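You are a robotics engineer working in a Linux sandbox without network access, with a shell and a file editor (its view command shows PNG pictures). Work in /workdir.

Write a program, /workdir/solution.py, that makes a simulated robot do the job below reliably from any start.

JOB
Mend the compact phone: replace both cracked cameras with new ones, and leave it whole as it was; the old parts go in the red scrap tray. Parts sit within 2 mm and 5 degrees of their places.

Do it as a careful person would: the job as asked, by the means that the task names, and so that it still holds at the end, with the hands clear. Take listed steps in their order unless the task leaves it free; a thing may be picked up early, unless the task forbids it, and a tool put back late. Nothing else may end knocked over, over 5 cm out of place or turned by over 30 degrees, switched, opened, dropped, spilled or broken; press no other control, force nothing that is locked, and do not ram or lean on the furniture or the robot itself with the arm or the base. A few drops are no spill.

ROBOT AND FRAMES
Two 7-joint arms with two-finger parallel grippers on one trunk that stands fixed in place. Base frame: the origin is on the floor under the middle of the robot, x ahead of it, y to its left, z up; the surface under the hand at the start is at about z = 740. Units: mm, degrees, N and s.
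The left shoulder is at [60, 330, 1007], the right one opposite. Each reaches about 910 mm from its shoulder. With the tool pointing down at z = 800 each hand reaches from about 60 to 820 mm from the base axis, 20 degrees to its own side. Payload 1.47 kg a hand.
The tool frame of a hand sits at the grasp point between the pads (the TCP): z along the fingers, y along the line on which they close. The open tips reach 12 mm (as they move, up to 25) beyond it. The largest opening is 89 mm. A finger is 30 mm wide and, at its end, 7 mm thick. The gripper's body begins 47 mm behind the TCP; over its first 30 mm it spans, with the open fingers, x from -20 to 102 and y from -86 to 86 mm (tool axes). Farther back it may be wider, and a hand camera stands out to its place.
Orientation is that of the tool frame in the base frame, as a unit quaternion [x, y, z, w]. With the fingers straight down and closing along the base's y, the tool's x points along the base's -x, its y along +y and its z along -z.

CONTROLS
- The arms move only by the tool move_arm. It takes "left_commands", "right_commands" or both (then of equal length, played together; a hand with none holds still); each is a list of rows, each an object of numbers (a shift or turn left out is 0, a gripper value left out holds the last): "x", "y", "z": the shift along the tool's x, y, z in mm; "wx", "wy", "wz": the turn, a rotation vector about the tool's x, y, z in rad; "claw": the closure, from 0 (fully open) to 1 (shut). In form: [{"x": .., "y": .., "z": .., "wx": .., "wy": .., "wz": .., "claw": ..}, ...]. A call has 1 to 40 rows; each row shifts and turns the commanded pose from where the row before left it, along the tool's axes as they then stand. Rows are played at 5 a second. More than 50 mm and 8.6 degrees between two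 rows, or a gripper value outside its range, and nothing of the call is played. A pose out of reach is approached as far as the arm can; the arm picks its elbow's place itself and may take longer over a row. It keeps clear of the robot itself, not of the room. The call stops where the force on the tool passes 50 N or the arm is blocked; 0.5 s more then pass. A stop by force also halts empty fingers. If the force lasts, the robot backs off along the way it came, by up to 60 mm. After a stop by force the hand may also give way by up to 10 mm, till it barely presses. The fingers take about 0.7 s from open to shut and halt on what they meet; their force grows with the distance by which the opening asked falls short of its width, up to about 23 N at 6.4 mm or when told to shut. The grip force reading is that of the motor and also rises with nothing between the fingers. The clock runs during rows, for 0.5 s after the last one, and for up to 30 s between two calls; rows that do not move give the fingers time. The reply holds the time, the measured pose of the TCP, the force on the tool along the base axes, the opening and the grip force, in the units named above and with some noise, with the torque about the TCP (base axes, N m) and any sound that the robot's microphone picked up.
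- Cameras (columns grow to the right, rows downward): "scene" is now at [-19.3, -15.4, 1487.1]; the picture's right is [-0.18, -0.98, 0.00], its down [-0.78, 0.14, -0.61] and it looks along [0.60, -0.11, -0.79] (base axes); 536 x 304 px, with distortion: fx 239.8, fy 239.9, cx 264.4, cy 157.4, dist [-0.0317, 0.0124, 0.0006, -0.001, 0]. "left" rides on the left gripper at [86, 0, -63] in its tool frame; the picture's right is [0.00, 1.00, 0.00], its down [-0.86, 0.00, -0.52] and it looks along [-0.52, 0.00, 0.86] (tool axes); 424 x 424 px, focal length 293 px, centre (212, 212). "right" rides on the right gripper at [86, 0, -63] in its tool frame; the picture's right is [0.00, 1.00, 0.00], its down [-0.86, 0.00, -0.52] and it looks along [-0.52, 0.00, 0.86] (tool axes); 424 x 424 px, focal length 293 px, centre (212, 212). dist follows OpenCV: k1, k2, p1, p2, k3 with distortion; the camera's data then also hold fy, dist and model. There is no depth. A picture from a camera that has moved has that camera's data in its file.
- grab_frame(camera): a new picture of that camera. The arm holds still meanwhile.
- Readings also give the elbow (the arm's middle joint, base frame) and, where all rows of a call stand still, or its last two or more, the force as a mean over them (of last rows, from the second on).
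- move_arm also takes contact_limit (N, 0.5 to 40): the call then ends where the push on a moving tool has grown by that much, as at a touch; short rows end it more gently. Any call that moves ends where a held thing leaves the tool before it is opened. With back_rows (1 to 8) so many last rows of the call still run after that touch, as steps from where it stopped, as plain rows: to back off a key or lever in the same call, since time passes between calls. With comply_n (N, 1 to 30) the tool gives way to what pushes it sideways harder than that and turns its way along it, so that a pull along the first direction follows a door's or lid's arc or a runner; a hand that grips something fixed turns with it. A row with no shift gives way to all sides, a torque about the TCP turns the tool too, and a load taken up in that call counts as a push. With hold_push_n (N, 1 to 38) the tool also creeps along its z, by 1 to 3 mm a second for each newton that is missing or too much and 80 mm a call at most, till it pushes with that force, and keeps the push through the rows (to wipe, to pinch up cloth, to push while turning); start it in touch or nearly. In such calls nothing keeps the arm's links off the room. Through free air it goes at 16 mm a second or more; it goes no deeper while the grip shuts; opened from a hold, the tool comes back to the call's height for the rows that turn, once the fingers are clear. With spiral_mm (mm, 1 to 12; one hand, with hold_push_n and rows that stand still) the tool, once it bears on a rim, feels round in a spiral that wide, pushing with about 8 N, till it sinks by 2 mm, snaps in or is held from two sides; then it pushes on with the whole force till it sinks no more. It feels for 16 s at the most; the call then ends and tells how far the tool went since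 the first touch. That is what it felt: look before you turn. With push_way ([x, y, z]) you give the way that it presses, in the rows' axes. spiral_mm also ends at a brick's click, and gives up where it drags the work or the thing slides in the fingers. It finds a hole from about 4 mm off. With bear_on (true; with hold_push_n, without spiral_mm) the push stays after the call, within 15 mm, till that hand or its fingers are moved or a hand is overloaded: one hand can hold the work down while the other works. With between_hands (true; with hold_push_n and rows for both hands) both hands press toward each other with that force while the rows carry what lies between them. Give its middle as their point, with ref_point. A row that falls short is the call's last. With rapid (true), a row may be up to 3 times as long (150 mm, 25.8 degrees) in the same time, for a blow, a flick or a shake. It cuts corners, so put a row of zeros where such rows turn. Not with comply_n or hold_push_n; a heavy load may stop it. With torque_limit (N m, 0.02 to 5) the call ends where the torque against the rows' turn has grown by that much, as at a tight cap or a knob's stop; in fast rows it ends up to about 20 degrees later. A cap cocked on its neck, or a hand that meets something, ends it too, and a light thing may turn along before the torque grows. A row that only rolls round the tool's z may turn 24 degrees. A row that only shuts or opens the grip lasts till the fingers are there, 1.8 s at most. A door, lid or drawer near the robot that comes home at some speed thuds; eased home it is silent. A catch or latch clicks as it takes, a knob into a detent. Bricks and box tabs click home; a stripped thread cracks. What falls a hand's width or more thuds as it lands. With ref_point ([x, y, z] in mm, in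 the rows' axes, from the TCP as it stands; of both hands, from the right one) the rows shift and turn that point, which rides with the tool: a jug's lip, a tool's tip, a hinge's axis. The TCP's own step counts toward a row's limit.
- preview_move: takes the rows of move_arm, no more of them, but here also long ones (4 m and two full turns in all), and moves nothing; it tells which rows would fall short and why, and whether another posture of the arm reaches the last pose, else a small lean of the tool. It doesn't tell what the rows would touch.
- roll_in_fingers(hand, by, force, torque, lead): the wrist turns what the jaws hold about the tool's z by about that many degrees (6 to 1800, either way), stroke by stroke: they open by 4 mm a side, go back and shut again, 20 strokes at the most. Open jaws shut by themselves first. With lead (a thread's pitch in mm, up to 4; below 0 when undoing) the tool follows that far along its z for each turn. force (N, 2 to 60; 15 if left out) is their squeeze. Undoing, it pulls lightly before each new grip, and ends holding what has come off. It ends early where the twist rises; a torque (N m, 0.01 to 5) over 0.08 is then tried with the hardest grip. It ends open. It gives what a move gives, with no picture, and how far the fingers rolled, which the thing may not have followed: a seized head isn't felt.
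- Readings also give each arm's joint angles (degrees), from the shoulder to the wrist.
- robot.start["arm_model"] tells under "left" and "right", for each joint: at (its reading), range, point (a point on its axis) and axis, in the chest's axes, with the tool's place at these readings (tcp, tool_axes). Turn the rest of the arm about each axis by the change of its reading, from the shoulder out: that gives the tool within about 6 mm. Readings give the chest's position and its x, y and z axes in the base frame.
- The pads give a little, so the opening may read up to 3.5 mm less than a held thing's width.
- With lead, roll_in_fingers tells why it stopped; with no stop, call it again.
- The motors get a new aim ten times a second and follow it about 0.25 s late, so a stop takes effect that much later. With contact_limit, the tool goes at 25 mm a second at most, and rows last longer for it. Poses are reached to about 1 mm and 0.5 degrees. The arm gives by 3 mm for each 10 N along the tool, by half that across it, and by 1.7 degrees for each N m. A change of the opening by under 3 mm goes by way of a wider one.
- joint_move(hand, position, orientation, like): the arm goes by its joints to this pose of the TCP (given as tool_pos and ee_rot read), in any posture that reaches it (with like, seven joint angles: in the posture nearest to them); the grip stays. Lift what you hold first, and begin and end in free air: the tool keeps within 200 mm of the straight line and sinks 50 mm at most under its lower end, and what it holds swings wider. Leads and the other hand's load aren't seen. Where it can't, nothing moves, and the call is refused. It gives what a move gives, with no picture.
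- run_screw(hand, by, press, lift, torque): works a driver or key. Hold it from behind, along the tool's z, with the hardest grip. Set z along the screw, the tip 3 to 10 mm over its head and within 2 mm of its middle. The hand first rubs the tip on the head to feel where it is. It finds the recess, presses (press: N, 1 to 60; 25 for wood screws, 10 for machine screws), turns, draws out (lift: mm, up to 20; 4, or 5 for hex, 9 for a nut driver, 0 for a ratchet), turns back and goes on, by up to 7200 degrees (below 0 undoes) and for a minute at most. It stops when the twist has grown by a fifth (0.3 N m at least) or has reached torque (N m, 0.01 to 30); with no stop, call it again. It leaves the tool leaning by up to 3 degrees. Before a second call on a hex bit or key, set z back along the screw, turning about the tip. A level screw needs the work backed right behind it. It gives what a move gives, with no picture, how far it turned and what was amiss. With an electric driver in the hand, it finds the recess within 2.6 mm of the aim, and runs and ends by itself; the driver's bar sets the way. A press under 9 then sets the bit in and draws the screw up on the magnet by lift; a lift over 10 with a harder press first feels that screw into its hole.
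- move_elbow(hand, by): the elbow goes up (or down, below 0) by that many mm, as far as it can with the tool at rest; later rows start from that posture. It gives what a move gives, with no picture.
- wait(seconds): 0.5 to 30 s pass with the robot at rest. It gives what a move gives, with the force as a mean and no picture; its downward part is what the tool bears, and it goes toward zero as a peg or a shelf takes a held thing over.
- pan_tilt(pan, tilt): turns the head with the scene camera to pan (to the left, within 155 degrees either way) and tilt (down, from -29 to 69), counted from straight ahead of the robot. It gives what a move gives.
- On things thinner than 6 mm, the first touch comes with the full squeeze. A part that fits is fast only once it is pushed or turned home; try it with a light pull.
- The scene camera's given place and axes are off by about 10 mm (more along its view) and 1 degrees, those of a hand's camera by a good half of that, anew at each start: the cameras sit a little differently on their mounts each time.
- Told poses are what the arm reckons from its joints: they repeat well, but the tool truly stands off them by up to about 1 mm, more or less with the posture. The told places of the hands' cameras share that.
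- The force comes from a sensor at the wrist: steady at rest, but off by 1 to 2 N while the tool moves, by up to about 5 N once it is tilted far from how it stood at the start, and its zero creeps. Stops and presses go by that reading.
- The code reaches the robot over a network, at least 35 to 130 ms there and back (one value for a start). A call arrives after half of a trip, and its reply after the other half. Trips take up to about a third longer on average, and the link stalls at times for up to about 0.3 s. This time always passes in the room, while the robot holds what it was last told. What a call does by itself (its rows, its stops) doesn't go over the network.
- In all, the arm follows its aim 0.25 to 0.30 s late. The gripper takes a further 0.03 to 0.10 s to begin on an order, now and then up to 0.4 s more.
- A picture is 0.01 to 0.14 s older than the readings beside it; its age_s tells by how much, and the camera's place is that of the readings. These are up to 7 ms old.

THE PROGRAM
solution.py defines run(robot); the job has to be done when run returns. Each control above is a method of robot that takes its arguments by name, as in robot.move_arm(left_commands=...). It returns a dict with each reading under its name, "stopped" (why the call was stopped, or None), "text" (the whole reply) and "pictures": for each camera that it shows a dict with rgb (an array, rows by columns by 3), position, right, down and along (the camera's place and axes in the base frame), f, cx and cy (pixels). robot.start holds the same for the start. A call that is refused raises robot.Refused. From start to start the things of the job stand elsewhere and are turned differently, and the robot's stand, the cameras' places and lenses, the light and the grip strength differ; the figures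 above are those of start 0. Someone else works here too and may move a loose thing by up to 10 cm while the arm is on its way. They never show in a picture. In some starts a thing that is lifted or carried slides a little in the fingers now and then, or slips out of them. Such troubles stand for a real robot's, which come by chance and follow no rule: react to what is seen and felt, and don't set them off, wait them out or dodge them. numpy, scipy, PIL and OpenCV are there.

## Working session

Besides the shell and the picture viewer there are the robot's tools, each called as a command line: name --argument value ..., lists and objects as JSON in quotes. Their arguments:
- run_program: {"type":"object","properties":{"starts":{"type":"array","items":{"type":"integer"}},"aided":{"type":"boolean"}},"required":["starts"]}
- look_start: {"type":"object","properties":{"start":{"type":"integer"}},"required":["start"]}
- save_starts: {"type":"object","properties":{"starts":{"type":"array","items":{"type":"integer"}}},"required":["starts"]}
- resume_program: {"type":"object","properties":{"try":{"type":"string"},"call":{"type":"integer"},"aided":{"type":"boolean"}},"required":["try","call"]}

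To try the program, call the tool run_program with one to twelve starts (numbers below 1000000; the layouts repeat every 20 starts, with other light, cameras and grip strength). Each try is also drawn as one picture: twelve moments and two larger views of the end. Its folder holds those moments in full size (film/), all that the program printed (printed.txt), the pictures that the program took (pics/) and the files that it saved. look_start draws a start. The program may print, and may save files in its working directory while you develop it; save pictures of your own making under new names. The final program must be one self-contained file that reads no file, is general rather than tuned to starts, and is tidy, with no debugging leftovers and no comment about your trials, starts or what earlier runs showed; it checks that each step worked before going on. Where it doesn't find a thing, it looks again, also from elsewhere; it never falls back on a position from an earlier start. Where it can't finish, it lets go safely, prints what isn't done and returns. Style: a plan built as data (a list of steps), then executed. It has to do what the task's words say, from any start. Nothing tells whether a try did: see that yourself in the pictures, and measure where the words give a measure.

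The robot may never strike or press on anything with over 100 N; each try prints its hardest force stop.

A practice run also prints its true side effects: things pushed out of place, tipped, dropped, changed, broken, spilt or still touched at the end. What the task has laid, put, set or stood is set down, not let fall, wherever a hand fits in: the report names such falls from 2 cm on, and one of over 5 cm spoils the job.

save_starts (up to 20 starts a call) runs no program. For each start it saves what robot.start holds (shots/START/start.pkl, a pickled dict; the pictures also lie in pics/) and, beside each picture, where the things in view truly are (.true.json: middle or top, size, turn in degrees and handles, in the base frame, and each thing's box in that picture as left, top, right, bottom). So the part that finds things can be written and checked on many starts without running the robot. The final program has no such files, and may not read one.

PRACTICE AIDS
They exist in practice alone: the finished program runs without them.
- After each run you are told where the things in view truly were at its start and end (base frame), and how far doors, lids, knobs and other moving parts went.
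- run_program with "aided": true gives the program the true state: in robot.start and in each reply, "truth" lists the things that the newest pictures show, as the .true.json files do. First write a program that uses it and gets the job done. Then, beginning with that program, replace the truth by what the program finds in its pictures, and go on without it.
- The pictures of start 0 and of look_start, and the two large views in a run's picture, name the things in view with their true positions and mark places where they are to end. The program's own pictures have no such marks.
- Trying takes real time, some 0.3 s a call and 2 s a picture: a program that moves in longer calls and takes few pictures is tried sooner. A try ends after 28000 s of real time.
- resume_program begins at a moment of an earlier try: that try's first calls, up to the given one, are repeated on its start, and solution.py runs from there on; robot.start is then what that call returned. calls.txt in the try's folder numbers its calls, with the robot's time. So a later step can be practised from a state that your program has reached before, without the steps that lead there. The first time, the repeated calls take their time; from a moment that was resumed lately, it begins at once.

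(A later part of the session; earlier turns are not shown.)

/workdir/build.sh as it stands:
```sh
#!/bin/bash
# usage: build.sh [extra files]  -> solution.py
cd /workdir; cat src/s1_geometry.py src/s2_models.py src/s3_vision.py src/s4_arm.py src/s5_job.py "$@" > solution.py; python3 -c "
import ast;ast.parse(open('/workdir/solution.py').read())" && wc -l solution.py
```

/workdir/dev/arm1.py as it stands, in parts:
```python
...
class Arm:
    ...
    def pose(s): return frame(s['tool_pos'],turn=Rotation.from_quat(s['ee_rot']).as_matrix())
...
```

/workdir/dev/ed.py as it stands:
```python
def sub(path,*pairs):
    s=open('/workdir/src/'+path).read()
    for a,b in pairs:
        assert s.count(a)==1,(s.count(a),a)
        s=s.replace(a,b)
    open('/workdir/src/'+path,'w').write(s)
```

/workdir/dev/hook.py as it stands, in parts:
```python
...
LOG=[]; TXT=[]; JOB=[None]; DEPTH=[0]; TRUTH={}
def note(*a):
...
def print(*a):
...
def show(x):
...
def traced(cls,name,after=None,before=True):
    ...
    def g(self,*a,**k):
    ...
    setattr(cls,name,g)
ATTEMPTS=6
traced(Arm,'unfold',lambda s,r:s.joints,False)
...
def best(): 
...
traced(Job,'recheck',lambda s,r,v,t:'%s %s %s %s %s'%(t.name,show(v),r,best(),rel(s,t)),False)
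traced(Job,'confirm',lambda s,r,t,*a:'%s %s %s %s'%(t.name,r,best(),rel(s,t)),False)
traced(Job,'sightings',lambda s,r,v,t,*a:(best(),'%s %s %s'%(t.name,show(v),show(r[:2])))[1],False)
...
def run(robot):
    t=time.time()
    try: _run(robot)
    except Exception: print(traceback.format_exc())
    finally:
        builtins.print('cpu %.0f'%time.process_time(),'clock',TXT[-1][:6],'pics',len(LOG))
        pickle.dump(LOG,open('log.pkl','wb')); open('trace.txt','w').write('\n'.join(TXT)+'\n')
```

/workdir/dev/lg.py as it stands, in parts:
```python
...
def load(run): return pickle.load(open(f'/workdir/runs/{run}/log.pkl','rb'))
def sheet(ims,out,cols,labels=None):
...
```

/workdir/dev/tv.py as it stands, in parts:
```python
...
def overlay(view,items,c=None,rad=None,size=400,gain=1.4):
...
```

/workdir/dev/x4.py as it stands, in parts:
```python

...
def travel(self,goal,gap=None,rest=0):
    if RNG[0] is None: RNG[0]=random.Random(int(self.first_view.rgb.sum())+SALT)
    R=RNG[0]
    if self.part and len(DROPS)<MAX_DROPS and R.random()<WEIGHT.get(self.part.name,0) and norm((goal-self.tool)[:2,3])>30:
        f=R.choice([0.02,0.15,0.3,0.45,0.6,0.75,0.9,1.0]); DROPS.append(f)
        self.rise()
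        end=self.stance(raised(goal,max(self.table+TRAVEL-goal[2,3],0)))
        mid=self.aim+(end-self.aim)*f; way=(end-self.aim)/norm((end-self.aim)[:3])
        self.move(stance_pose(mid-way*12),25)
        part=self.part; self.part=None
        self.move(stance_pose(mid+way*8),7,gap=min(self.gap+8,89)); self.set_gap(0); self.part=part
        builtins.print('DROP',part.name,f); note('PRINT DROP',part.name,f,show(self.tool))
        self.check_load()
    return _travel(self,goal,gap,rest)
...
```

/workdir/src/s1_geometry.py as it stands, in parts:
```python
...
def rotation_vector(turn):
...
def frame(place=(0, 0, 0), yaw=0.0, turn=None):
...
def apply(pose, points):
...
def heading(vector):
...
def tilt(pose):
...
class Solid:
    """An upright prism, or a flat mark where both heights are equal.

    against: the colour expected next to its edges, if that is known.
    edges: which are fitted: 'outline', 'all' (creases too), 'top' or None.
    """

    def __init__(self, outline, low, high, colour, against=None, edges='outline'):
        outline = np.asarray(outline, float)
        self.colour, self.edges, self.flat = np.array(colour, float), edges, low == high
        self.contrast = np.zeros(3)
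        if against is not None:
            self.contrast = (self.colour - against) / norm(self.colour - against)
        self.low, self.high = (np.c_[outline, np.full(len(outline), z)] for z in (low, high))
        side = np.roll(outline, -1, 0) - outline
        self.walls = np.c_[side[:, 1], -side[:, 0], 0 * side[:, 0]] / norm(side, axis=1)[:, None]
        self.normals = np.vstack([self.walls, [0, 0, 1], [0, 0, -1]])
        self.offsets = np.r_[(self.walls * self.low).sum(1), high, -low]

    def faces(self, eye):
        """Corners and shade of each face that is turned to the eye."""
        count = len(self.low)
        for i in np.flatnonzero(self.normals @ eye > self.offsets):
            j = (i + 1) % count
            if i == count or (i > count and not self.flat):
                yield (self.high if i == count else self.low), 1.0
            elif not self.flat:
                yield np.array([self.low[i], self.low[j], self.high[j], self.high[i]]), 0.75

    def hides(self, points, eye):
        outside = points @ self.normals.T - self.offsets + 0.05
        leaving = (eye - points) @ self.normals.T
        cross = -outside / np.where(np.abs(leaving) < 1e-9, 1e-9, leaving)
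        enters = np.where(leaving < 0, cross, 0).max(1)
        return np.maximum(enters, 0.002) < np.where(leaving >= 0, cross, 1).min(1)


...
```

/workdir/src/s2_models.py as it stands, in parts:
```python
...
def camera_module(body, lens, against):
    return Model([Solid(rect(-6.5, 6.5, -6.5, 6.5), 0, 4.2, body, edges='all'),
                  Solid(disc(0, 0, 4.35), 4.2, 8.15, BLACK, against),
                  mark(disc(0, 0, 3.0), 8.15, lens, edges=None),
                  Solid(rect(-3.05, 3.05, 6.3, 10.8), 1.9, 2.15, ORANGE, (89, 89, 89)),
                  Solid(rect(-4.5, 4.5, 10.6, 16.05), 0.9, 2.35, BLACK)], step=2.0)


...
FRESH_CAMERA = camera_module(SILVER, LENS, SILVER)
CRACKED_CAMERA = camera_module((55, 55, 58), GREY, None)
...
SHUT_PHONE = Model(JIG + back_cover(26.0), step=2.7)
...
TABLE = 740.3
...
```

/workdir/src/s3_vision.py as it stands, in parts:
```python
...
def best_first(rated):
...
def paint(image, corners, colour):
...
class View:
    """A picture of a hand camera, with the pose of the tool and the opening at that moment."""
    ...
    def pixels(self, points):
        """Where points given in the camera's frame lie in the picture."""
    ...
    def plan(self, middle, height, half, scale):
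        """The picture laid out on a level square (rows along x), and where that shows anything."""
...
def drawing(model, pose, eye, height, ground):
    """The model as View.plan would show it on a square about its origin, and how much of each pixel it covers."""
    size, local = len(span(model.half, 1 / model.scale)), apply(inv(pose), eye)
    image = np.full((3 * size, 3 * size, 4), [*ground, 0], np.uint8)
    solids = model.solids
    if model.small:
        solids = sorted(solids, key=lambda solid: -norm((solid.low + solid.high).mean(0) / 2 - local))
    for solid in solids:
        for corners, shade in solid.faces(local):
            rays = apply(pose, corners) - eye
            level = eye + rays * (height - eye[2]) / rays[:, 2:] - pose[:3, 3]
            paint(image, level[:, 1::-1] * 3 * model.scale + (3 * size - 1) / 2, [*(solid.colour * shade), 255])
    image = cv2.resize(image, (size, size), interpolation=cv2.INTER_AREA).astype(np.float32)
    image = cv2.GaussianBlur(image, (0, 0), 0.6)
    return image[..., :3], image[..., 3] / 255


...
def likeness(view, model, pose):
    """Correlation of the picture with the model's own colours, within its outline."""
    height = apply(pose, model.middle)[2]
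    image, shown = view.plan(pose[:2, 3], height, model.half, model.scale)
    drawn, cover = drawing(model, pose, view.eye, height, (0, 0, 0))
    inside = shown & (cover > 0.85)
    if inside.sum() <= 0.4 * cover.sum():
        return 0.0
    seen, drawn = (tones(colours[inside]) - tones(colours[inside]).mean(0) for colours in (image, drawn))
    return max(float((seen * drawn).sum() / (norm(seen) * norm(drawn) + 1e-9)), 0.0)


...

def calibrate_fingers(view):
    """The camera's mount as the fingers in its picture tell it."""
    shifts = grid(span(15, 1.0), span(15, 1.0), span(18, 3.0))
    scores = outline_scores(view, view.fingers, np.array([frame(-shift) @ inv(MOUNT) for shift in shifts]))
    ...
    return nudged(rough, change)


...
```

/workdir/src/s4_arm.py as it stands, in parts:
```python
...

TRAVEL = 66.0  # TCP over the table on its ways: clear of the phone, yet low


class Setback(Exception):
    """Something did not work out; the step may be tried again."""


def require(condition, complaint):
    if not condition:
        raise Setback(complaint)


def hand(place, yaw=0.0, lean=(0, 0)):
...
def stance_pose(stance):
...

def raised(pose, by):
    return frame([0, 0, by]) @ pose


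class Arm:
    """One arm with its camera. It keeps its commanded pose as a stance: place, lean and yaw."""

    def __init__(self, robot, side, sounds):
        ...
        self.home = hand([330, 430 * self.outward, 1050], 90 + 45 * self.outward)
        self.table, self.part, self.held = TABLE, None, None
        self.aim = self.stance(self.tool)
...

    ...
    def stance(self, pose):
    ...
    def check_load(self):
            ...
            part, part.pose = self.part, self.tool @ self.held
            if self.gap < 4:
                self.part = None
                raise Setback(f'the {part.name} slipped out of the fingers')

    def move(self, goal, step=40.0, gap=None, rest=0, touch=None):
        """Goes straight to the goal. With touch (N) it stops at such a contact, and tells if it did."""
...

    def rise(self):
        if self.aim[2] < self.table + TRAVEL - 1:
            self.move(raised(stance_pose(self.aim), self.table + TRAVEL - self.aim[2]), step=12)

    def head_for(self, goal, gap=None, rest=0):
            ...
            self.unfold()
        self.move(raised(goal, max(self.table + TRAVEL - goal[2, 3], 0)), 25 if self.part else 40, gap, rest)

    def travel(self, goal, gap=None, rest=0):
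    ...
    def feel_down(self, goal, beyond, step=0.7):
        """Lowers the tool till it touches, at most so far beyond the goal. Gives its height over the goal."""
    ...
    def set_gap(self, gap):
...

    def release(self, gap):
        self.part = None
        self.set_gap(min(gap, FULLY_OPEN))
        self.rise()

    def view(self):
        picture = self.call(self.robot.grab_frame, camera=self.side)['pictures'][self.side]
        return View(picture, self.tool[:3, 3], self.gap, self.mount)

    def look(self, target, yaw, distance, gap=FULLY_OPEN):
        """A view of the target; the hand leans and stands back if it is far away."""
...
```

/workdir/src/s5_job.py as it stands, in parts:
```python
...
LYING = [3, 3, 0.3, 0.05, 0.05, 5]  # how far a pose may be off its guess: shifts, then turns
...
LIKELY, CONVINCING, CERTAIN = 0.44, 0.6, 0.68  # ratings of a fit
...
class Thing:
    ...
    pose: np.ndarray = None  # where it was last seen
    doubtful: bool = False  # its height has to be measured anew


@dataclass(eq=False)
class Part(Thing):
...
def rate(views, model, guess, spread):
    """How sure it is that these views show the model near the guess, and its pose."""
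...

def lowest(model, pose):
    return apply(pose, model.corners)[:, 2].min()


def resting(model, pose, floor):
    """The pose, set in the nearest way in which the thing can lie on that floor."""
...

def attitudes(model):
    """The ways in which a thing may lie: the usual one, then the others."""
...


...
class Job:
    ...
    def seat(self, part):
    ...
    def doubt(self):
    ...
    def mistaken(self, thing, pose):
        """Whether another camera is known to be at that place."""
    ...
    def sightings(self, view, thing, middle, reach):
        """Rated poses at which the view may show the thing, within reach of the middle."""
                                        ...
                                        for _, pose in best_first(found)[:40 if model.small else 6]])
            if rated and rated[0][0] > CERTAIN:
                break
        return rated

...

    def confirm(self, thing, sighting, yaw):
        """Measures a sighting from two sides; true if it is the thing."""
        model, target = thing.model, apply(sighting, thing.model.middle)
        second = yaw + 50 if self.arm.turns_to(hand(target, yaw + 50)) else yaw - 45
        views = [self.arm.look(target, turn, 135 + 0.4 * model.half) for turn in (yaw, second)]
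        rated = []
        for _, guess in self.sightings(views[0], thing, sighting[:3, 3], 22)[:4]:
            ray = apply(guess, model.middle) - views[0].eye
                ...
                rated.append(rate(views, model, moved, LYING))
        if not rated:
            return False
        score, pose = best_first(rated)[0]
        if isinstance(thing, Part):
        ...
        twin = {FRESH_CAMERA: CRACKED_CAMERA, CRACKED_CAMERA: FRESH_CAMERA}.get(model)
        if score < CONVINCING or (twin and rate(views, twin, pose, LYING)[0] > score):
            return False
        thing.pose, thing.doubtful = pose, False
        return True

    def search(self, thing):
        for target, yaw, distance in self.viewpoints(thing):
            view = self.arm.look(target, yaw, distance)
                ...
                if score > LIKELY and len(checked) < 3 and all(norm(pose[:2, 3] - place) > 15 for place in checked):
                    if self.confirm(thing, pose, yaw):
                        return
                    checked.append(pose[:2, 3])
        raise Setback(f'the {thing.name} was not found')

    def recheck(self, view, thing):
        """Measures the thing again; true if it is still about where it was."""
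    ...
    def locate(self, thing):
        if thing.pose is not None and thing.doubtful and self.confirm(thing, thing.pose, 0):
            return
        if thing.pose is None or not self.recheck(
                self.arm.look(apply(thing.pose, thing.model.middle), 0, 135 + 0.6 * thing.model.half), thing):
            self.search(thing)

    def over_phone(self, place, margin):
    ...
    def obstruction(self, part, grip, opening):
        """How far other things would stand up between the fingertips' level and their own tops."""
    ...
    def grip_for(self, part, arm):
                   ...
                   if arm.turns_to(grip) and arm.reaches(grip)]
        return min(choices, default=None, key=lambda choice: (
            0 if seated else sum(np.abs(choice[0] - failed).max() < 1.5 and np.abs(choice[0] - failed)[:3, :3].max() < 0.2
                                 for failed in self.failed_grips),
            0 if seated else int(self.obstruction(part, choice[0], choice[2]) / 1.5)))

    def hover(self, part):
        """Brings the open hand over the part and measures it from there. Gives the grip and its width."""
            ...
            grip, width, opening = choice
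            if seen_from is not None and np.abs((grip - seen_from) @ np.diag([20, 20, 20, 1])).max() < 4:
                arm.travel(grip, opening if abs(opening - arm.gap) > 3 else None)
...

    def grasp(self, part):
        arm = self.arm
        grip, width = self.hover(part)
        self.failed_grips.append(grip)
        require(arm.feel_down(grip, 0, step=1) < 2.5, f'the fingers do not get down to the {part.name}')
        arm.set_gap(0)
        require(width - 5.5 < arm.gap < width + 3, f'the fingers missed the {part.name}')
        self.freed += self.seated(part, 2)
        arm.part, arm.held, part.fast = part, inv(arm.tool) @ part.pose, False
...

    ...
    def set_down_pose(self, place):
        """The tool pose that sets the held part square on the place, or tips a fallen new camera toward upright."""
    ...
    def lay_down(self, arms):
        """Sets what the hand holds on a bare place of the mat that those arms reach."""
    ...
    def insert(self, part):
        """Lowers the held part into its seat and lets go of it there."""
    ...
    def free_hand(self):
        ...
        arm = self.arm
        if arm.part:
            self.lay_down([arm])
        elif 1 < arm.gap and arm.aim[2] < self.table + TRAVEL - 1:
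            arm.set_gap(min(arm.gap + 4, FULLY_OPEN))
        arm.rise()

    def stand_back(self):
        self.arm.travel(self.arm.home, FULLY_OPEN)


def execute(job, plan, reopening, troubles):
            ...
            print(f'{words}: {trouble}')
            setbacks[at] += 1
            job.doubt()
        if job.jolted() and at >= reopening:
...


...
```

View /tmp/s.png

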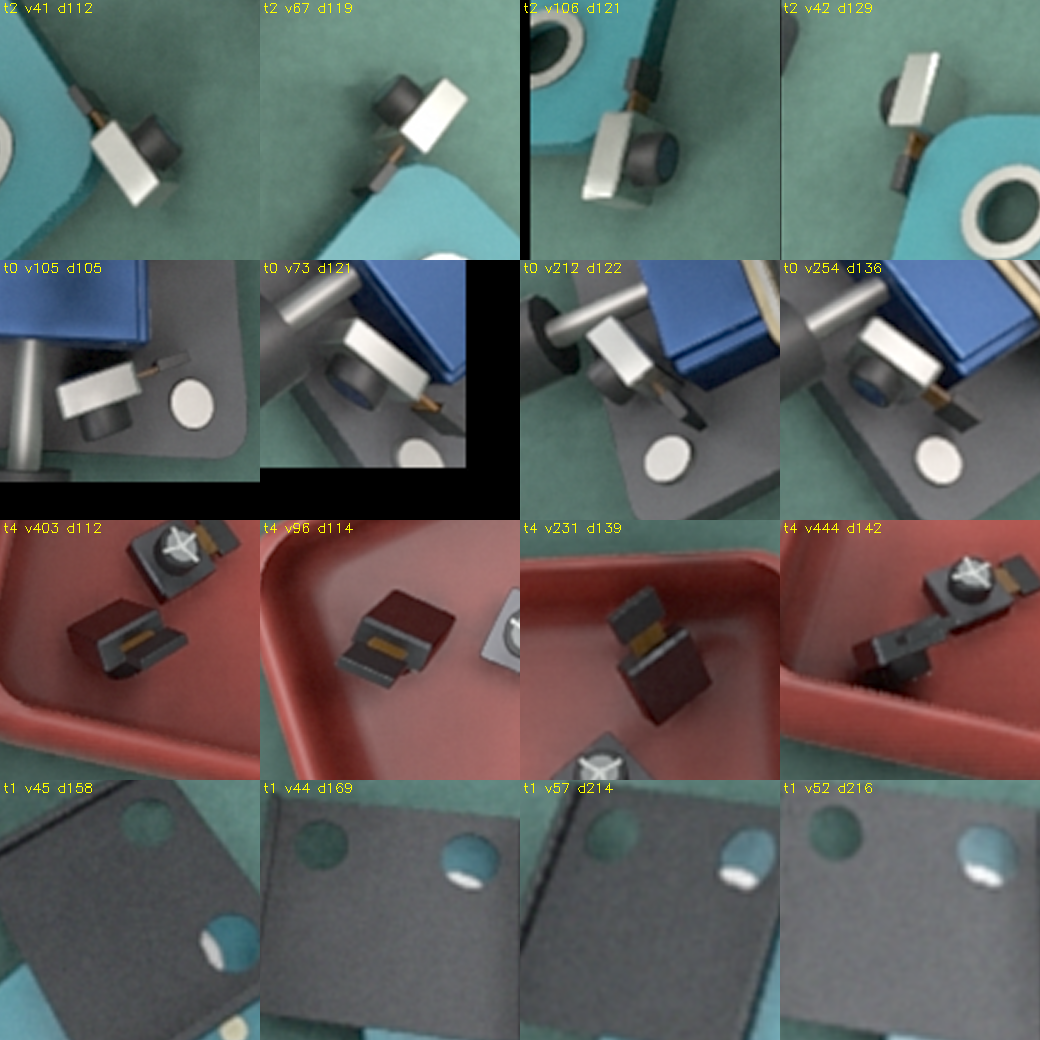

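```bash
cd /workdir/dev; cat > c2.py <<'E'
# rank and rating of the true fallen module among sightings, near and wide
import sys,time
exec(''.join(open('/workdir/src/'+f).read() for f in ('s1_geometry.py','s2_models.py','s3_vision.py','s4_arm.py','s5_job.py')))
from lg import load
np.set_printoptions(suppress=True,precision=1,linewidth=200)
def V(e): return View(e['pic'],e['p'],e['gap'],e['mount'])
def mkjob(e):
    j=Job.__new__(Job); j.table=e['things']['phone0'][2,3]; j.phone=Thing('phone',SHUT_PHONE,e['things']['phone0']); j.parts=[]; return j
CASES=[('029_start2',(612,-125,746),FRESH_CAMERA,(41,67,106,42,38,35)),('029_start0',(597,-141,756),FRESH_CAMERA,(105,73,212,254,47,50)),('029_start4',(642,141,754),CRACKED_CAMERA,(403,96,231,444,35,37)),
 ('028_start17',(571.7,-190,755),FRESH_CAMERA,(7,46)),('028_start17',(667.3,-98,770),CRACKED_CAMERA,(21,22)),('028_start17',(693.2,-98,770),FRESH_CAMERA,(48,49)),('028_start17',(704,165,748),CRACKED_CAMERA,(24,68))]
for run,xyz,model,ns in CASES:
    L=load(run); s=''
    for n in ns:
        e=L[n]; j=mkjob(e); th=Part('x',model); v=V(e)
        r=j.sightings(v,th,np.array(xyz,float),22)
        mid=lambda p: apply(p,[0,4.5,4])
        off=lambda p: norm(np.cross(mid(p)-np.array(xyz),(np.array(xyz)-v.eye)/norm(np.array(xyz)-v.eye)))
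        good=[(k,sc,p) for k,(sc,p) in enumerate(r) if off(p)<4]; bad=[sc for sc,p in r if off(p)>8]
        s+=' | v%d %s bad %.2f'%(n,'#%d %.2f t%.0f'%(good[0][0],good[0][1],tilt(good[0][2])) if good else '-',max(bad+[0]))
    print(run[-7:],s,flush=True)
E
time python3 c2.py; python3 - <<'E'
from ed import sub
sub('s1_geometry.py',
("""    edges: which are fitted: 'outline', 'all' (creases too), 'top' or None.
""","""    edges: which are fitted: 'outline', 'all' (creases too), 'top' or None.
    shiny: its steep faces mirror the ground.
"""),
("against=None, edges='outline'):\n        outline = np.asarray(outline, float)\n        self.colour, self.edges, self.flat = np.array(colour, float), edges, low == high",
 "against=None, edges='outline', shiny=False):\n        outline = np.asarray(outline, float)\n        self.colour, self.edges, self.shiny, self.flat = np.array(colour, float), edges, shiny, low == high"),
('"""Corners and shade of each face that is turned to the eye."""','"""Corners and normal of each face that is turned to the eye."""'),
("yield (self.high if i == count else self.low), 1.0","yield (self.high if i == count else self.low), self.normals[i]"),
("self.high[j], self.high[i]]), 0.75","self.high[j], self.high[i]]), self.normals[i]"),
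("""    def hides(self, points, eye):""","""    def shade(self, normal, ray, ground):
        \"\"\"The colour of a face with that normal, seen along the ray; both in the base frame.\"\"\"
        if self.shiny and ray[2] - 2 * (ray @ normal) * normal[2] < 0:
            return self.colour * ground / 190
        return self.colour * (1 if normal[2] > 0.6 else 0.75)

    def hides(self, points, eye):"""))
sub('s2_models.py',("0, 4.2, body, edges='all')","0, 4.2, body, edges='all', shiny=True)"))
sub('s3_vision.py',
("""        for corners, shade in solid.faces(local):
            rays = apply(pose, corners) - eye
            level = eye + rays * (height - eye[2]) / rays[:, 2:] - pose[:3, 3]
            paint(image, level[:, 1::-1] * 3 * model.scale + (3 * size - 1) / 2, [*(solid.colour * shade), 255])
""","""        for corners, normal in solid.faces(local):
            rays = apply(pose, corners) - eye
            level = eye + rays * (height - eye[2]) / rays[:, 2:] - pose[:3, 3]
            colour = solid.shade(pose[:3, :3] @ normal, rays[0], ground)
            paint(image, level[:, 1::-1] * 3 * model.scale + (3 * size - 1) / 2, [*colour, 255])
"""),
("drawn, cover = drawing(model, pose, view.eye, height, (0, 0, 0))","drawn, cover = drawing(model, pose, view.eye, height, np.median(image, axis=(0, 1)))"))
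E
time python3 c2.py
```

```text
_start2  | v41 #0 0.59 t90 bad 0.49 | v67 #11 0.39 t90 bad 0.57 | v106 #4 0.42 t90 bad 0.55 | v42 #0 0.49 t90 bad 0.35 | v38 #0 0.55 t118 bad 0.47 | v35 #0 0.54 t118 bad 0.47
_start0  | v105 #0 0.71 t90 bad 0.60 | v73 #2 0.50 t118 bad 0.51 | v212 #25 0.30 t0 bad 0.53 | v254 - bad 0.48 | v47 #0 0.57 t118 bad 0.55 | v50 #1 0.55 t118 bad 0.60
_start4  | v403 - bad 0.78 | v96 - bad 0.72 | v231 - bad 0.78 | v444 - bad 0.75 | v35 - bad 0.78 | v37 - bad 0.73
start17  | v7 #0 0.89 t0 bad 0.00 | v46 #0 0.84 t0 bad 0.40
start17  | v21 #0 0.74 t0 bad 0.41 | v22 #0 0.65 t0 bad 0.45
start17  | v48 #0 0.74 t0 bad 0.42 | v49 #0 0.76 t0 bad 0.41
start17  | v24 #0 0.76 t0 bad 0.57 | v68 #0 0.77 t0 bad 0.56
_start2  | v41 #0 0.67 t90 bad 0.54 | v67 #0 0.69 t90 bad 0.57 | v106 #0 0.72 t90 bad 0.58 | v42 #0 0.60 t90 bad 0.35 | v38 #0 0.71 t90 bad 0.62 | v35 #0 0.66 t90 bad 0.57
_start0  | v105 #0 0.70 t90 bad 0.61 | v73 #0 0.71 t90 bad 0.46 | v212 #0 0.73 t90 bad 0.62 | v254 #0 0.75 t90 bad 0.55 | v47 #1 0.66 t118 bad 0.68 | v50 #0 0.68 t118 bad 0.65
_start4  | v403 - bad 0.83 | v96 - bad 0.72 | v231 - bad 0.81 | v444 - bad 0.86 | v35 - bad 0.84 | v37 - bad 0.81
start17  | v7 #0 0.90 t0 bad 0.00 | v46 #0 0.85 t0 bad 0.40
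start17  | v21 #0 0.80 t0 bad 0.39 | v22 #0 0.74 t0 bad 0.38
start17  | v48 #0 0.79 t0 bad 0.39 | v49 #0 0.81 t0 bad 0.44
start17  | v24 #0 0.81 t0 bad 0.60 | v68 #0 0.80 t0 bad 0.59
real	0m26.137s
user	0m24.963s
sys	0m0.577s

real	0m23.865s
user	0m23.521s
sys	0m0.485s
```

```bash
cd /workdir/dev; python3 - <<'E'
s=open('c2.py').read()
s=s.replace("th=Part('x',model); v=V(e)","th=Part('x',model); v=V(e)\n        if run=='029_start4': j.parts=[Part('o',model,e['things']['cracked camera6'])]")
open('c2.py','w').write(s)
E
python3 c2.py | sed -n 3p; python3 - <<'E'
import sys; sys.path.insert(0,'/workdir/dev')
exec(open('/workdir/dev/c2.py').read().split('CASES=')[0])
from tv import overlay
from lg import sheet
L=load('029_start4'); ims=[]
for n in (403,96,231,444):
    e=L[n]; j=mkjob(e); j.parts=[Part('o',CRACKED_CAMERA,e['things']['cracked camera6'])]; v=V(e)
    r=j.sightings(v,Part('x',CRACKED_CAMERA),np.array([642,141,754.]),12)
    c=apply(inv(v.camera),[642,141,754]); 
    print(n,[(round(s,2),round(tilt(p)),p[:3,3].round(0).tolist(),round(heading(p[:3,0]))) for s,p in r[:3]])
    ims.append(overlay(v,[(CRACKED_CAMERA,r[0][1])],v.pixels(c),22*293/c[2],260))
sheet(ims,'/tmp/s.png',4)
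E
```

```text
_start4  | v403 #0 0.54 t118 bad 0.23 | v96 #0 0.64 t118 bad 0.26 | v231 #0 0.63 t118 bad 0.32 | v444 #0 0.69 t118 bad 0.40 | v35 #0 0.68 t118 bad 0.41 | v37 #0 0.59 t118 bad 0.37
403 [(np.float64(0.54), 118, [639.0, 145.0, 754.0], 38), (np.float64(0.53), 118, [638.0, 145.0, 755.0], 34), (np.float64(0.46), 118, [641.0, 147.0, 751.0], 25)]
96 [(np.float64(0.64), 118, [638.0, 146.0, 748.0], 40), (np.float64(0.64), 118, [638.0, 146.0, 748.0], 40), (np.float64(0.63), 118, [638.0, 146.0, 749.0], 42)]
231 [(np.float64(0.63), 118, [638.0, 145.0, 752.0], 41), (np.float64(0.63), 118, [638.0, 145.0, 752.0], 42), (np.float64(0.62), 118, [638.0, 146.0, 753.0], 42)]
444 [(np.float64(0.69), 118, [638.0, 143.0, 755.0], 128), (np.float64(0.65), 118, [639.0, 146.0, 751.0], 37), (np.float64(0.65), 118, [639.0, 146.0, 752.0], 122)]
```

View /tmp/s.png

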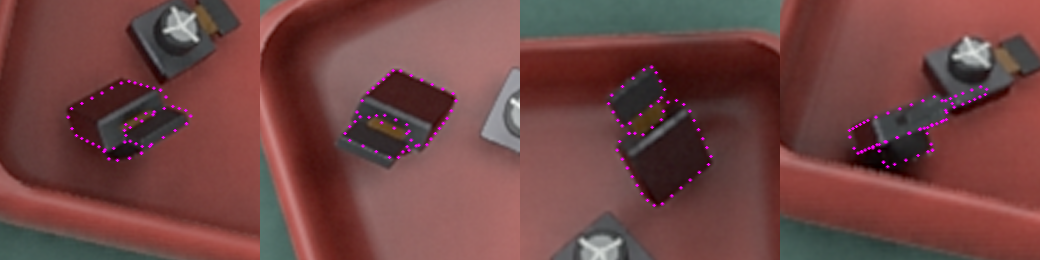

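```bash
cd /workdir/dev; python3 - <<'E'
from ed import sub
sub('s3_vision.py',
("""def calibrate_fingers(view):""",'''def differences(before, after, middle, height):
    """Points at that height where two views from one place differ, the largest difference first."""
    half, scale = 280, 0.7
    (old, seen), (new, shown) = (view.plan(middle, height, half, scale) for view in (before, after))
    change = cv2.GaussianBlur(np.log(new + 20) - np.log(old + 20), (0, 0), 1.0)
    change = norm(change - np.median(change[seen & shown], axis=0), axis=-1)
    changed = cv2.morphologyEx(np.uint8(seen & shown & (change > 0.25)), cv2.MORPH_CLOSE, np.ones((7, 7)))
    _, _, stats, centres = cv2.connectedComponentsWithStats(changed)
    return [np.r_[middle[:2] - half + centre[::-1] / scale, height]
            for area, centre in best_first(zip(stats[1:, cv2.CC_STAT_AREA], centres[1:])) if area > 15]


def calibrate_fingers(view):'''))
sub('s4_arm.py',
("TRAVEL = 66.0  # TCP over the table on its ways: clear of the phone, yet low\n",
 "TRAVEL, CLEARANCE = 66.0, 39.0  # of the TCP and of its load over the table: clear of the phone, yet low\n"),
('''    """Something did not work out; the step may be tried again."""
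''','''    """Something did not work out; the step may be tried again."""
    weight = 1


class Lost(Setback):
    """A thing was looked for everywhere."""
    weight = 4
'''),
("self.table, self.part, self.held = TABLE, None, None","self.table, self.part, self.held, self.watched = TABLE, None, None, None"),
("""            if self.gap < 4:
                self.part = None
""","""            if self.gap < 1:
                self.part, part.fallen, part.doubtful = None, True, True
"""),
('''    def rise(self):
        if self.aim[2] < self.table + TRAVEL - 1:
            self.move(raised(stance_pose(self.aim), self.table + TRAVEL - self.aim[2]), step=12)
''','''    def lift_needed(self, pose):
        """How far that pose is below the height for travel."""
        load = lowest(self.part.model, pose @ self.held) if self.part else np.inf
        return self.table + max(TRAVEL - pose[2, 3], CLEARANCE - load)

    def rise(self):
        pose = stance_pose(self.aim)
        if self.lift_needed(pose) > 1:
            self.move(raised(pose, self.lift_needed(pose)), step=12)
'''),
("raised(goal, max(self.table + TRAVEL - goal[2, 3], 0))","raised(goal, max(self.lift_needed(goal), 0))"),
("""    def release(self, gap):
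        self.part = None
""","""    def release(self, gap):
        self.part.fallen, self.part = False, None
"""),
("""def raised(pose, by):
    return frame([0, 0, by]) @ pose
""","""def raised(pose, by):
    return frame([0, 0, by]) @ pose


def lowest(model, pose):
    return apply(pose, model.corners)[:, 2].min()
"""))
sub('s5_job.py',
("""def lowest(model, pose):
    return apply(pose, model.corners)[:, 2].min()


""",""),
("""    doubtful: bool = False  # its height has to be measured anew
""","""    doubtful: bool = False  # its height has to be measured anew
    fallen: bool = False  # it has slipped out of the fingers
"""),
("""            if rated and rated[0][0] > CERTAIN:
                break
""","""            if (rated and rated[0][0] > CERTAIN) or (reach > 50 and not model.small):
                break
"""),
('''    def confirm(self, thing, sighting, yaw):
        """Measures a sighting from two sides; true if it is the thing."""
        model, target = thing.model, apply(sighting, thing.model.middle)
''','''    def inspect(self, thing, sighting, yaw):
        """Looks at a sighting from two sides. Gives how sure it is that the thing is there, and its pose."""
        model, target = thing.model, apply(sighting, thing.model.middle)
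'''),
("self.sightings(views[0], thing, sighting[:3, 3], 22)[:4]","self.sightings(views[0], thing, sighting[:3, 3], 45 if thing.fallen else 22)[:4]"),
("""        if not rated:
            return False
""","""        if not rated:
            return 0, sighting
"""),
("""        if score < CONVINCING or (twin and rate(views, twin, pose, LYING)[0] > score):
            return False
        thing.pose, thing.doubtful = pose, False
        return True

    def search(self, thing):
""",'''        if self.mistaken(thing, pose) or (twin and rate(views, twin, pose, LYING)[0] > score):
            return 0, pose
        return score, pose

    def confirm(self, thing, sightings, yaw=0, enough=CONVINCING):
        """Takes the best of these sightings for the thing, if it is good enough."""
        for score, pose in best_first([self.inspect(thing, sighting, yaw) for sighting in sightings])[:1]:
            if score > enough:
                thing.pose, thing.doubtful = pose, False
                return True
        return False

    def watch(self, part):
        """Keeps a picture of the way that a camera is to be carried, to find it by should it fall."""
        middle = (part.pose + (self.tray.pose if part in self.cracked else self.seat(part)))[:3, 3] / 2
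        self.arm.watched = middle, self.arm.look(middle, 0, 340)

    def changes(self):
        """Places at which something has come or gone since that picture."""
        middle, before = self.arm.watched
        after = self.arm.look(middle, 0, 340)
        for point in differences(before, after, middle, self.table + 6)[:4]:
            on_phone = point + (after.eye - point) * 26 / (after.eye - point)[2]
            yield frame(on_phone if self.over_phone(on_phone, -8) else point)

    def search(self, thing):
        if thing.fallen and thing.model.small and self.confirm(thing, self.changes(), enough=LIKELY):
            return
'''),
("if self.confirm(thing, pose, yaw):","if self.confirm(thing, [pose], yaw):"),
("        raise Setback(f'the {thing.name} was not found')","        raise Lost(f'the {thing.name} was not found')"),
("""        if thing.pose is not None and thing.doubtful and self.confirm(thing, thing.pose, 0):
            return
        if thing.pose is None or not self.recheck(
                self.arm.look(apply(thing.pose, thing.model.middle), 0, 135 + 0.6 * thing.model.half), thing):
            self.search(thing)
""","""        model = thing.model
        if thing.pose is None or (thing.fallen and model.small):
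            self.search(thing)
        elif not (thing.doubtful and self.confirm(thing, [thing.pose])):
            if not self.recheck(self.arm.look(apply(thing.pose, model.middle), 0, 135 + 0.6 * model.half), thing):
                self.search(thing)
"""),
('''        return min(choices, default=None, key=lambda choice: (
            0 if seated else sum(np.abs(choice[0] - failed).max() < 1.5 and np.abs(choice[0] - failed)[:3, :3].max() < 0.2
                                 for failed in self.failed_grips),
            0 if seated else int(self.obstruction(part, choice[0], choice[2]) / 1.5)))
''','''
        def drawbacks(choice):
            grip, _, opening = choice
            return sum(alike(grip, failed) for failed in self.failed_grips), self.obstruction(part, grip, opening) // 1

        return min(choices[:1] if seated else choices, key=drawbacks, default=None)
'''),
("if seen_from is not None and np.abs((grip - seen_from) @ np.diag([20, 20, 20, 1])).max() < 4:","if seen_from is not None and alike(grip, seen_from):"),
("""def attitudes(model):""","""def alike(pose, other):
    return norm((pose - other)[:3, 3]) < 3 and norm(rotation_vector(inv(pose) @ other)) < 12


def attitudes(model):"""),
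("""        grip, width = self.hover(part)
        self.failed_grips.append(grip)
        require(arm.feel_down(grip, 0, step=1) < 2.5, f'the fingers do not get down to the {part.name}')
        arm.set_gap(0)
        require(width - 5.5 < arm.gap < width + 3, f'the fingers missed the {part.name}')
""","""        if part.model.small and not (part.fallen and arm.watched):
            self.watch(part)
        grip, width = self.hover(part)
        self.failed_grips.append(grip)
        if arm.feel_down(grip, 0, step=1) > 2:
            arm.move(raised(stance_pose(arm.aim), 1.5), gap=width + 3, rest=3)
            require(arm.feel_down(grip, 0, step=1) < 8, f'the fingers do not get down to the {part.name}')
        arm.set_gap(0)
        require(3 < arm.gap < 25 if part.model.small else abs(arm.gap - width) < 4,
                f'the fingers missed the {part.name}')
"""),
("""        if arm.part:
            self.lay_down([arm])
        elif 1 < arm.gap and arm.aim[2] < self.table + TRAVEL - 1:
            arm.set_gap(min(arm.gap + 4, FULLY_OPEN))
        arm.rise()
""","""        if arm.part:
            with suppress(Setback):
                self.lay_down([arm])
        if arm.part:
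            arm.feel_down(self.set_down_pose(np.r_[arm.aim[:2], self.table]), 4)
            arm.release(arm.gap + 6)
        elif arm.lift_needed(arm.tool) > 3:
            arm.set_gap(min(arm.gap + 4, FULLY_OPEN))
        arm.rise()
"""),
("            setbacks[at] += 1\n            job.doubt()","            setbacks[at] += getattr(trouble, 'weight', 1)\n            job.doubt()"))
sub('s5_job.py',("        if thing.fallen and thing.model.small and self.confirm(thing, self.changes(), enough=LIKELY):\n            return\n",
"        if thing.fallen and thing.model.small and self.arm.watched:\n            if self.confirm(thing, self.changes(), enough=LIKELY):\n                return\n"),
("45 if thing.fallen else 22","45 if thing.fallen and not model.small else 22"))
s=open('hook.py').read()
s=s.replace("traced(Job,'confirm',","traced(Job,'inspect',lambda s,r,t,g,y:(best(),'%s at %s: %s'%(t.name,g[:3,3],show(r)))[1],False)\ntraced(Job,'confirm',")
s=s.replace("""def view(self):
""","""CPU_LIMIT=260
def view(self):
    if time.process_time()>CPU_LIMIT or len(LOG)>190: raise RuntimeError('dev limit')
""")
s=s.replace("ATTEMPTS=6","ATTEMPTS=10").replace("print(traceback.format_exc())","print(traceback.format_exc()[-400:])")
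open('hook.py','w').write(s)
s=open('x4.py').read()
s=s.replace("self.part=part\n","self.part=part\n")
open('x4.py','w').write(s)
E
grep -n "traced" hook.py | cut -c1-120; sed -n '/def locate/,/def over_phone/p' ../src/s5_job.py
```

```text
24:def traced(cls,name,after=None,before=True):
35:traced(Arm,'unfold',lambda s,r:s.joints,False)
36:for n in ('survey','take_off','scrap','fit_in','search','grasp','lay_down','insert','press'): traced(Job,n)
48:traced(Job,'recheck',lambda s,r,v,t:'%s %s %s %s %s'%(t.name,show(v),r,best(),rel(s,t)),False)
49:traced(Job,'inspect',lambda s,r,t,g,y:(best(),'%s at %s: %s'%(t.name,g[:3,3],show(r)))[1],False)
50:traced(Job,'confirm',lambda s,r,t,*a:'%s %s %s %s'%(t.name,r,best(),rel(s,t)),False)
51:traced(Job,'sightings',lambda s,r,v,t,*a:(best(),'%s %s %s'%(t.name,show(v),show(r[:2])))[1],False)
52:traced(Job,'measure_held',lambda s,r,p:'%s %s held %s rot %s phone %s'%(np.round(RATES,2).tolist(),best(),(hand(p.gri
53:traced(Arm,'feel_down',lambda s,r,g,*a:'%.2f xy %s F %s gap %.1f'%(r,(s.tool-g)[:2,3],s.reading[s.side+'_wrist_force'
54:traced(Arm,'set_gap',lambda s,r,*g:'%.1f F %s'%(s.gap,s.reading[s.side+'_wrist_force']),False)
    def locate(self, thing):
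        model = thing.model
        if thing.pose is None or (thing.fallen and model.small):
            self.search(thing)
        elif not (thing.doubtful and self.confirm(thing, [thing.pose])):
            if not self.recheck(self.arm.look(apply(thing.pose, model.middle), 0, 135 + 0.6 * model.half), thing):
                self.search(thing)

    def over_phone(self, place, margin):
```

```bash
cd /workdir/dev; python3 - <<'E'
from ed import sub
sub('s5_job.py',
("""        self.arm.watched = middle, self.arm.look(middle, 0, 340)
""","""        self.arm.watched = part, middle, self.arm.look(middle, 0, 340)

    def traceable(self, thing):
        return thing.fallen and self.arm.watched[0] is thing
"""),
("        middle, before = self.arm.watched\n","        _, middle, before = self.arm.watched\n"),
("""        if thing.fallen and thing.model.small and self.arm.watched:
            if self.confirm(thing, self.changes(), enough=LIKELY):
                return
""","""        if self.traceable(thing) and self.confirm(thing, self.changes(), enough=LIKELY):
            return
"""),
("if thing.pose is None or (thing.fallen and model.small):","if thing.pose is None or self.traceable(thing):"),
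("if part.model.small and not (part.fallen and arm.watched):","if part.model.small and not self.traceable(part):"))
sub('s4_arm.py',("self.table, self.part, self.held, self.watched = TABLE, None, None, None","self.table, self.part, self.held, self.watched = TABLE, None, None, (None,)"))
E
cat > x4.py <<'E'

# injected drops
import random
DROPS=[]; RNG=[None]; MAX_DROPS=2
_travel=Arm.travel
def travel(self,goal,gap=None,rest=0):
    if RNG[0] is None: RNG[0]=random.Random(int(self.first_view.rgb.sum())+SALT)
    R=RNG[0]
    if self.part and len(DROPS)<MAX_DROPS and R.random()<WEIGHT.get(self.part.name,0) and norm((goal-self.tool)[:2,3])>30:
        f=R.choice([0.02,0.15,0.3,0.45,0.6,0.75,0.9,1.0,1.0]); DROPS.append(f)
        self.rise()
        end=self.stance(raised(goal,max(self.lift_needed(goal),0)))
        mid=self.aim+(end-self.aim)*f; way=(end-self.aim)/norm((end-self.aim)[:3])*(f<1)
        self.move(stance_pose(mid-way*12),25,rest=2*(f==1))
        part=self.part; self.part=None
        self.move(stance_pose(mid+way*8),7,gap=min(self.gap+8,89),rest=2*(f==1)); self.set_gap(0); self.part=part
        builtins.print('DROP',part.name,f); note('PRINT DROP',part.name,f,show(self.tool))
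        self.check_load()
    return _travel(self,goal,gap,rest)
Arm.travel=travel
SALT=1
WEIGHT={'back cover':.35,'antenna cover':.35,'cracked camera':.25,'new camera':.4,'battery':.3}
E
cd ..; ./build.sh dev/hook.py dev/x4.py
```

```text
1356 solution.py
```

run_program --starts '[0,2,4,5,6]' --aided true

```text
start 0: the program ran to its end; ended at 424 s after 294 calls; force stops 0; side effects: none; picture: runs/031_start0/film.png
truly, at the start (base frame, mm): fresh camera middle [528.0, -294.0, 755.0], turned -99.0 degrees; fresh camera middle [577.0, -302.0, 755.0], turned -99.0 degrees; back cover middle [580.0, -50.0, 771.0], turned -90.0 degrees; mend scrap top [630.0, 185.0, 744.0], turned -90.0 degrees; spares board middle [552.0, -303.0, 745.0], turned -99.0 degrees; red scrap tray middle [630.0, 185.0, 750.0], turned -90.0 degrees
truly, at the end (base frame, mm): back cover middle [580.0, -50.0, 771.0], turned -90.0 degrees; mend scrap top [630.0, 185.0, 744.0], turned -90.0 degrees; front cover middle [488.0, 460.0, 749.0], turned -90.0 degrees; screen window middle [570.0, 428.0, 752.0], turned -90.0 degrees; number keypad middle [570.0, 496.0, 754.0], turned -90.0 degrees; fascia parts board middle [560.0, 460.0, 745.0], turned -90.0 degrees; spares board middle [552.0, -303.0, 745.0], turned -99.0 degrees; back shell middle [475.0, 665.0, 745.0], turned -90.0 degrees; call keypad middle [645.0, 418.0, 754.0], turned -90.0 degrees; small screen middle [645.0, 488.0, 753.0], turned -90.0 degrees
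DROP back cover 1.0
take off the back cover: the back cover slipped out of the fingers
DROP new camera 1.0
fit the first new camera: the new camera slipped out of the fingers
The phone is mended.
cpu 50 clock   424  pics 81

start 2: the program ran to its end; ended at 410 s after 298 calls; force stops 0; side effects: none; picture: runs/031_start2/film.png
truly, at the start (base frame, mm): fresh camera middle [522.0, -247.0, 755.0], turned -80.0 degrees; fresh camera middle [572.0, -238.0, 755.0], turned -80.0 degrees; back cover middle [680.0, -50.0, 771.0], turned -90.0 degrees; mend scrap top [730.0, 185.0, 744.0], turned -90.0 degrees; spares board middle [548.0, -247.0, 745.0], turned -80.0 degrees
truly, at the end (base frame, mm): back cover middle [680.0, -50.0, 771.0], turned -90.0 degrees; mend scrap top [730.0, 185.0, 744.0], turned -90.0 degrees; front cover middle [588.0, 460.0, 749.0], turned -90.0 degrees; spares board middle [548.0, -247.0, 745.0], turned -80.0 degrees
DROP antenna cover 0.9
take off the antenna cover: the antenna cover slipped out of the fingers
DROP cracked camera 0.45
scrap the second cracked camera: the cracked camera slipped out of the fingers
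The phone is mended.
cpu 39 clock   410  pics 76

start 4: the program ran to its end; ended at 533 s after 371 calls; force stops 0; side effects: none; picture: runs/031_start4/film.png
truly, at the start (base frame, mm): fresh camera middle [599.0, -277.0, 755.0], turned -124.0 degrees; fresh camera middle [640.0, -305.0, 755.0], turned -124.0 degrees; back cover middle [630.0, -50.0, 771.0], turned -90.0 degrees; cracked camera middle [617.0, -97.0, 771.0], turned -90.0 degrees; cracked camera middle [643.0, -97.0, 771.0], turned -90.0 degrees; mend scrap top [680.0, 185.0, 744.0], turned -90.0 degrees; spares board middle [617.0, -295.0, 745.0], turned -124.0 degrees; compact phone leaflet middle [882.0, -130.0, 873.0], turned -78.0 degrees; red scrap tray middle [680.0, 185.0, 750.0], turned -90.0 degrees
truly, at the end (base frame, mm): back cover middle [630.0, -50.0, 771.0], turned -90.0 degrees; mend scrap top [680.0, 185.0, 744.0], turned -90.0 degrees; front cover middle [538.0, 460.0, 749.0], turned -90.0 degrees; screen window middle [620.0, 428.0, 752.0], turned -90.0 degrees; number keypad middle [620.0, 496.0, 754.0], turned -90.0 degrees; fascia parts board middle [610.0, 460.0, 745.0], turned -90.0 degrees; back shell middle [525.0, 665.0, 745.0], turned -90.0 degrees; spares board middle [617.0, -295.0, 745.0], turned -124.0 degrees
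DROP cracked camera 0.9
scrap the second cracked camera: the cracked camera slipped out of the fingers
DROP new camera 0.02
fit the first new camera: the new camera slipped out of the fingers
The phone is mended.
cpu 47 clock   533  pics 91

start 5: the program ran to its end; ended at 609 s after 280 calls; force stops 0; side effects: none; picture: runs/031_start5/film.png
truly, at the start (base frame, mm): fresh camera middle [528.0, -224.0, 755.0], turned -100.0 degrees; fresh camera middle [577.0, -233.0, 755.0], turned -100.0 degrees; back cover middle [680.0, -50.0, 771.0], turned -90.0 degrees; mend scrap top [730.0, 185.0, 744.0], turned -90.0 degrees; spares board middle [552.0, -233.0, 745.0], turned -100.0 degrees; red scrap tray middle [730.0, 185.0, 750.0], turned -90.0 degrees; front cover middle [588.0, 460.0, 749.0], turned -90.0 degrees; screen window middle [670.0, 428.0, 752.0], turned -90.0 degrees
truly, at the end (base frame, mm): grey battery middle [680.0, -42.0, 769.0], turned -90.0 degrees; fresh camera middle [528.0, -224.0, 755.0], turned -100.0 degrees; antenna cover middle [580.0, 41.0, 742.0], turned -90.0 degrees; back cover middle [576.0, -66.0, 745.0], turned -90.0 degrees; cracked camera middle [691.0, -95.0, 772.0], turned 83.0 degrees; mend scrap top [730.0, 185.0, 744.0], turned -90.0 degrees; spares board middle [552.0, -233.0, 745.0], turned -100.0 degrees; compact phone leaflet middle [969.0, -38.0, 873.0], turned -104.0 degrees; red scrap tray middle [730.0, 185.0, 750.0], turned -90.0 degrees; front cover middle [588.0, 460.0, 749.0], turned -90.0 degrees
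DROP cracked camera 0.15
scrap the second cracked camera: the cracked camera slipped out of the fingers
w, second)]
             ~~~~~~~~~~~~~^^^^^^^^^^^^^^^^^^^^^^^^^^^^^^^^^^^^^^
  File "solution.py", line 659, in look
    return self.view()
           ~~~~~~~~~^^
  File "solution.py", line 1313, in view
    if time.process_time()>CPU_LIMIT or len(LOG)>190: raise RuntimeError('dev limit')
                                                      ^^^^^^^^^^^^^^^^^^^^^^^^^^^^^^^
RuntimeError: dev limit

cpu 262 clock   609  pics 116

start 6: the program ran to its end; ended at 403 s after 292 calls; force stops 0; side effects: none; picture: runs/031_start6/film.png
truly, at the start (base frame, mm): fresh camera middle [519.0, -143.0, 755.0], turned -80.0 degrees; fresh camera middle [568.0, -135.0, 755.0], turned -80.0 degrees; back cover middle [680.0, -50.0, 771.0], turned -90.0 degrees; mend scrap top [730.0, 185.0, 744.0], turned -90.0 degrees; red scrap tray middle [730.0, 185.0, 750.0], turned -90.0 degrees; spares board middle [544.0, -144.0, 745.0], turned -80.0 degrees; front cover middle [588.0, 460.0, 749.0], turned -90.0 degrees; screen window middle [670.0, 428.0, 752.0], turned -90.0 degrees
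truly, at the end (base frame, mm): fresh camera middle [693.0, -97.0, 771.0], turned -90.0 degrees; back cover middle [680.0, -50.0, 771.0], turned -90.0 degrees; mend scrap top [730.0, 186.0, 744.0], turned -90.0 degrees; front cover middle [588.0, 460.0, 749.0], turned -90.0 degrees
DROP antenna cover 1.0
take off the antenna cover: the antenna cover slipped out of the fingers
DROP new camera 1.0
fit the second new camera: the new camera slipped out of the fingers
The phone is mended.
cpu 46 clock   403  pics 80
```

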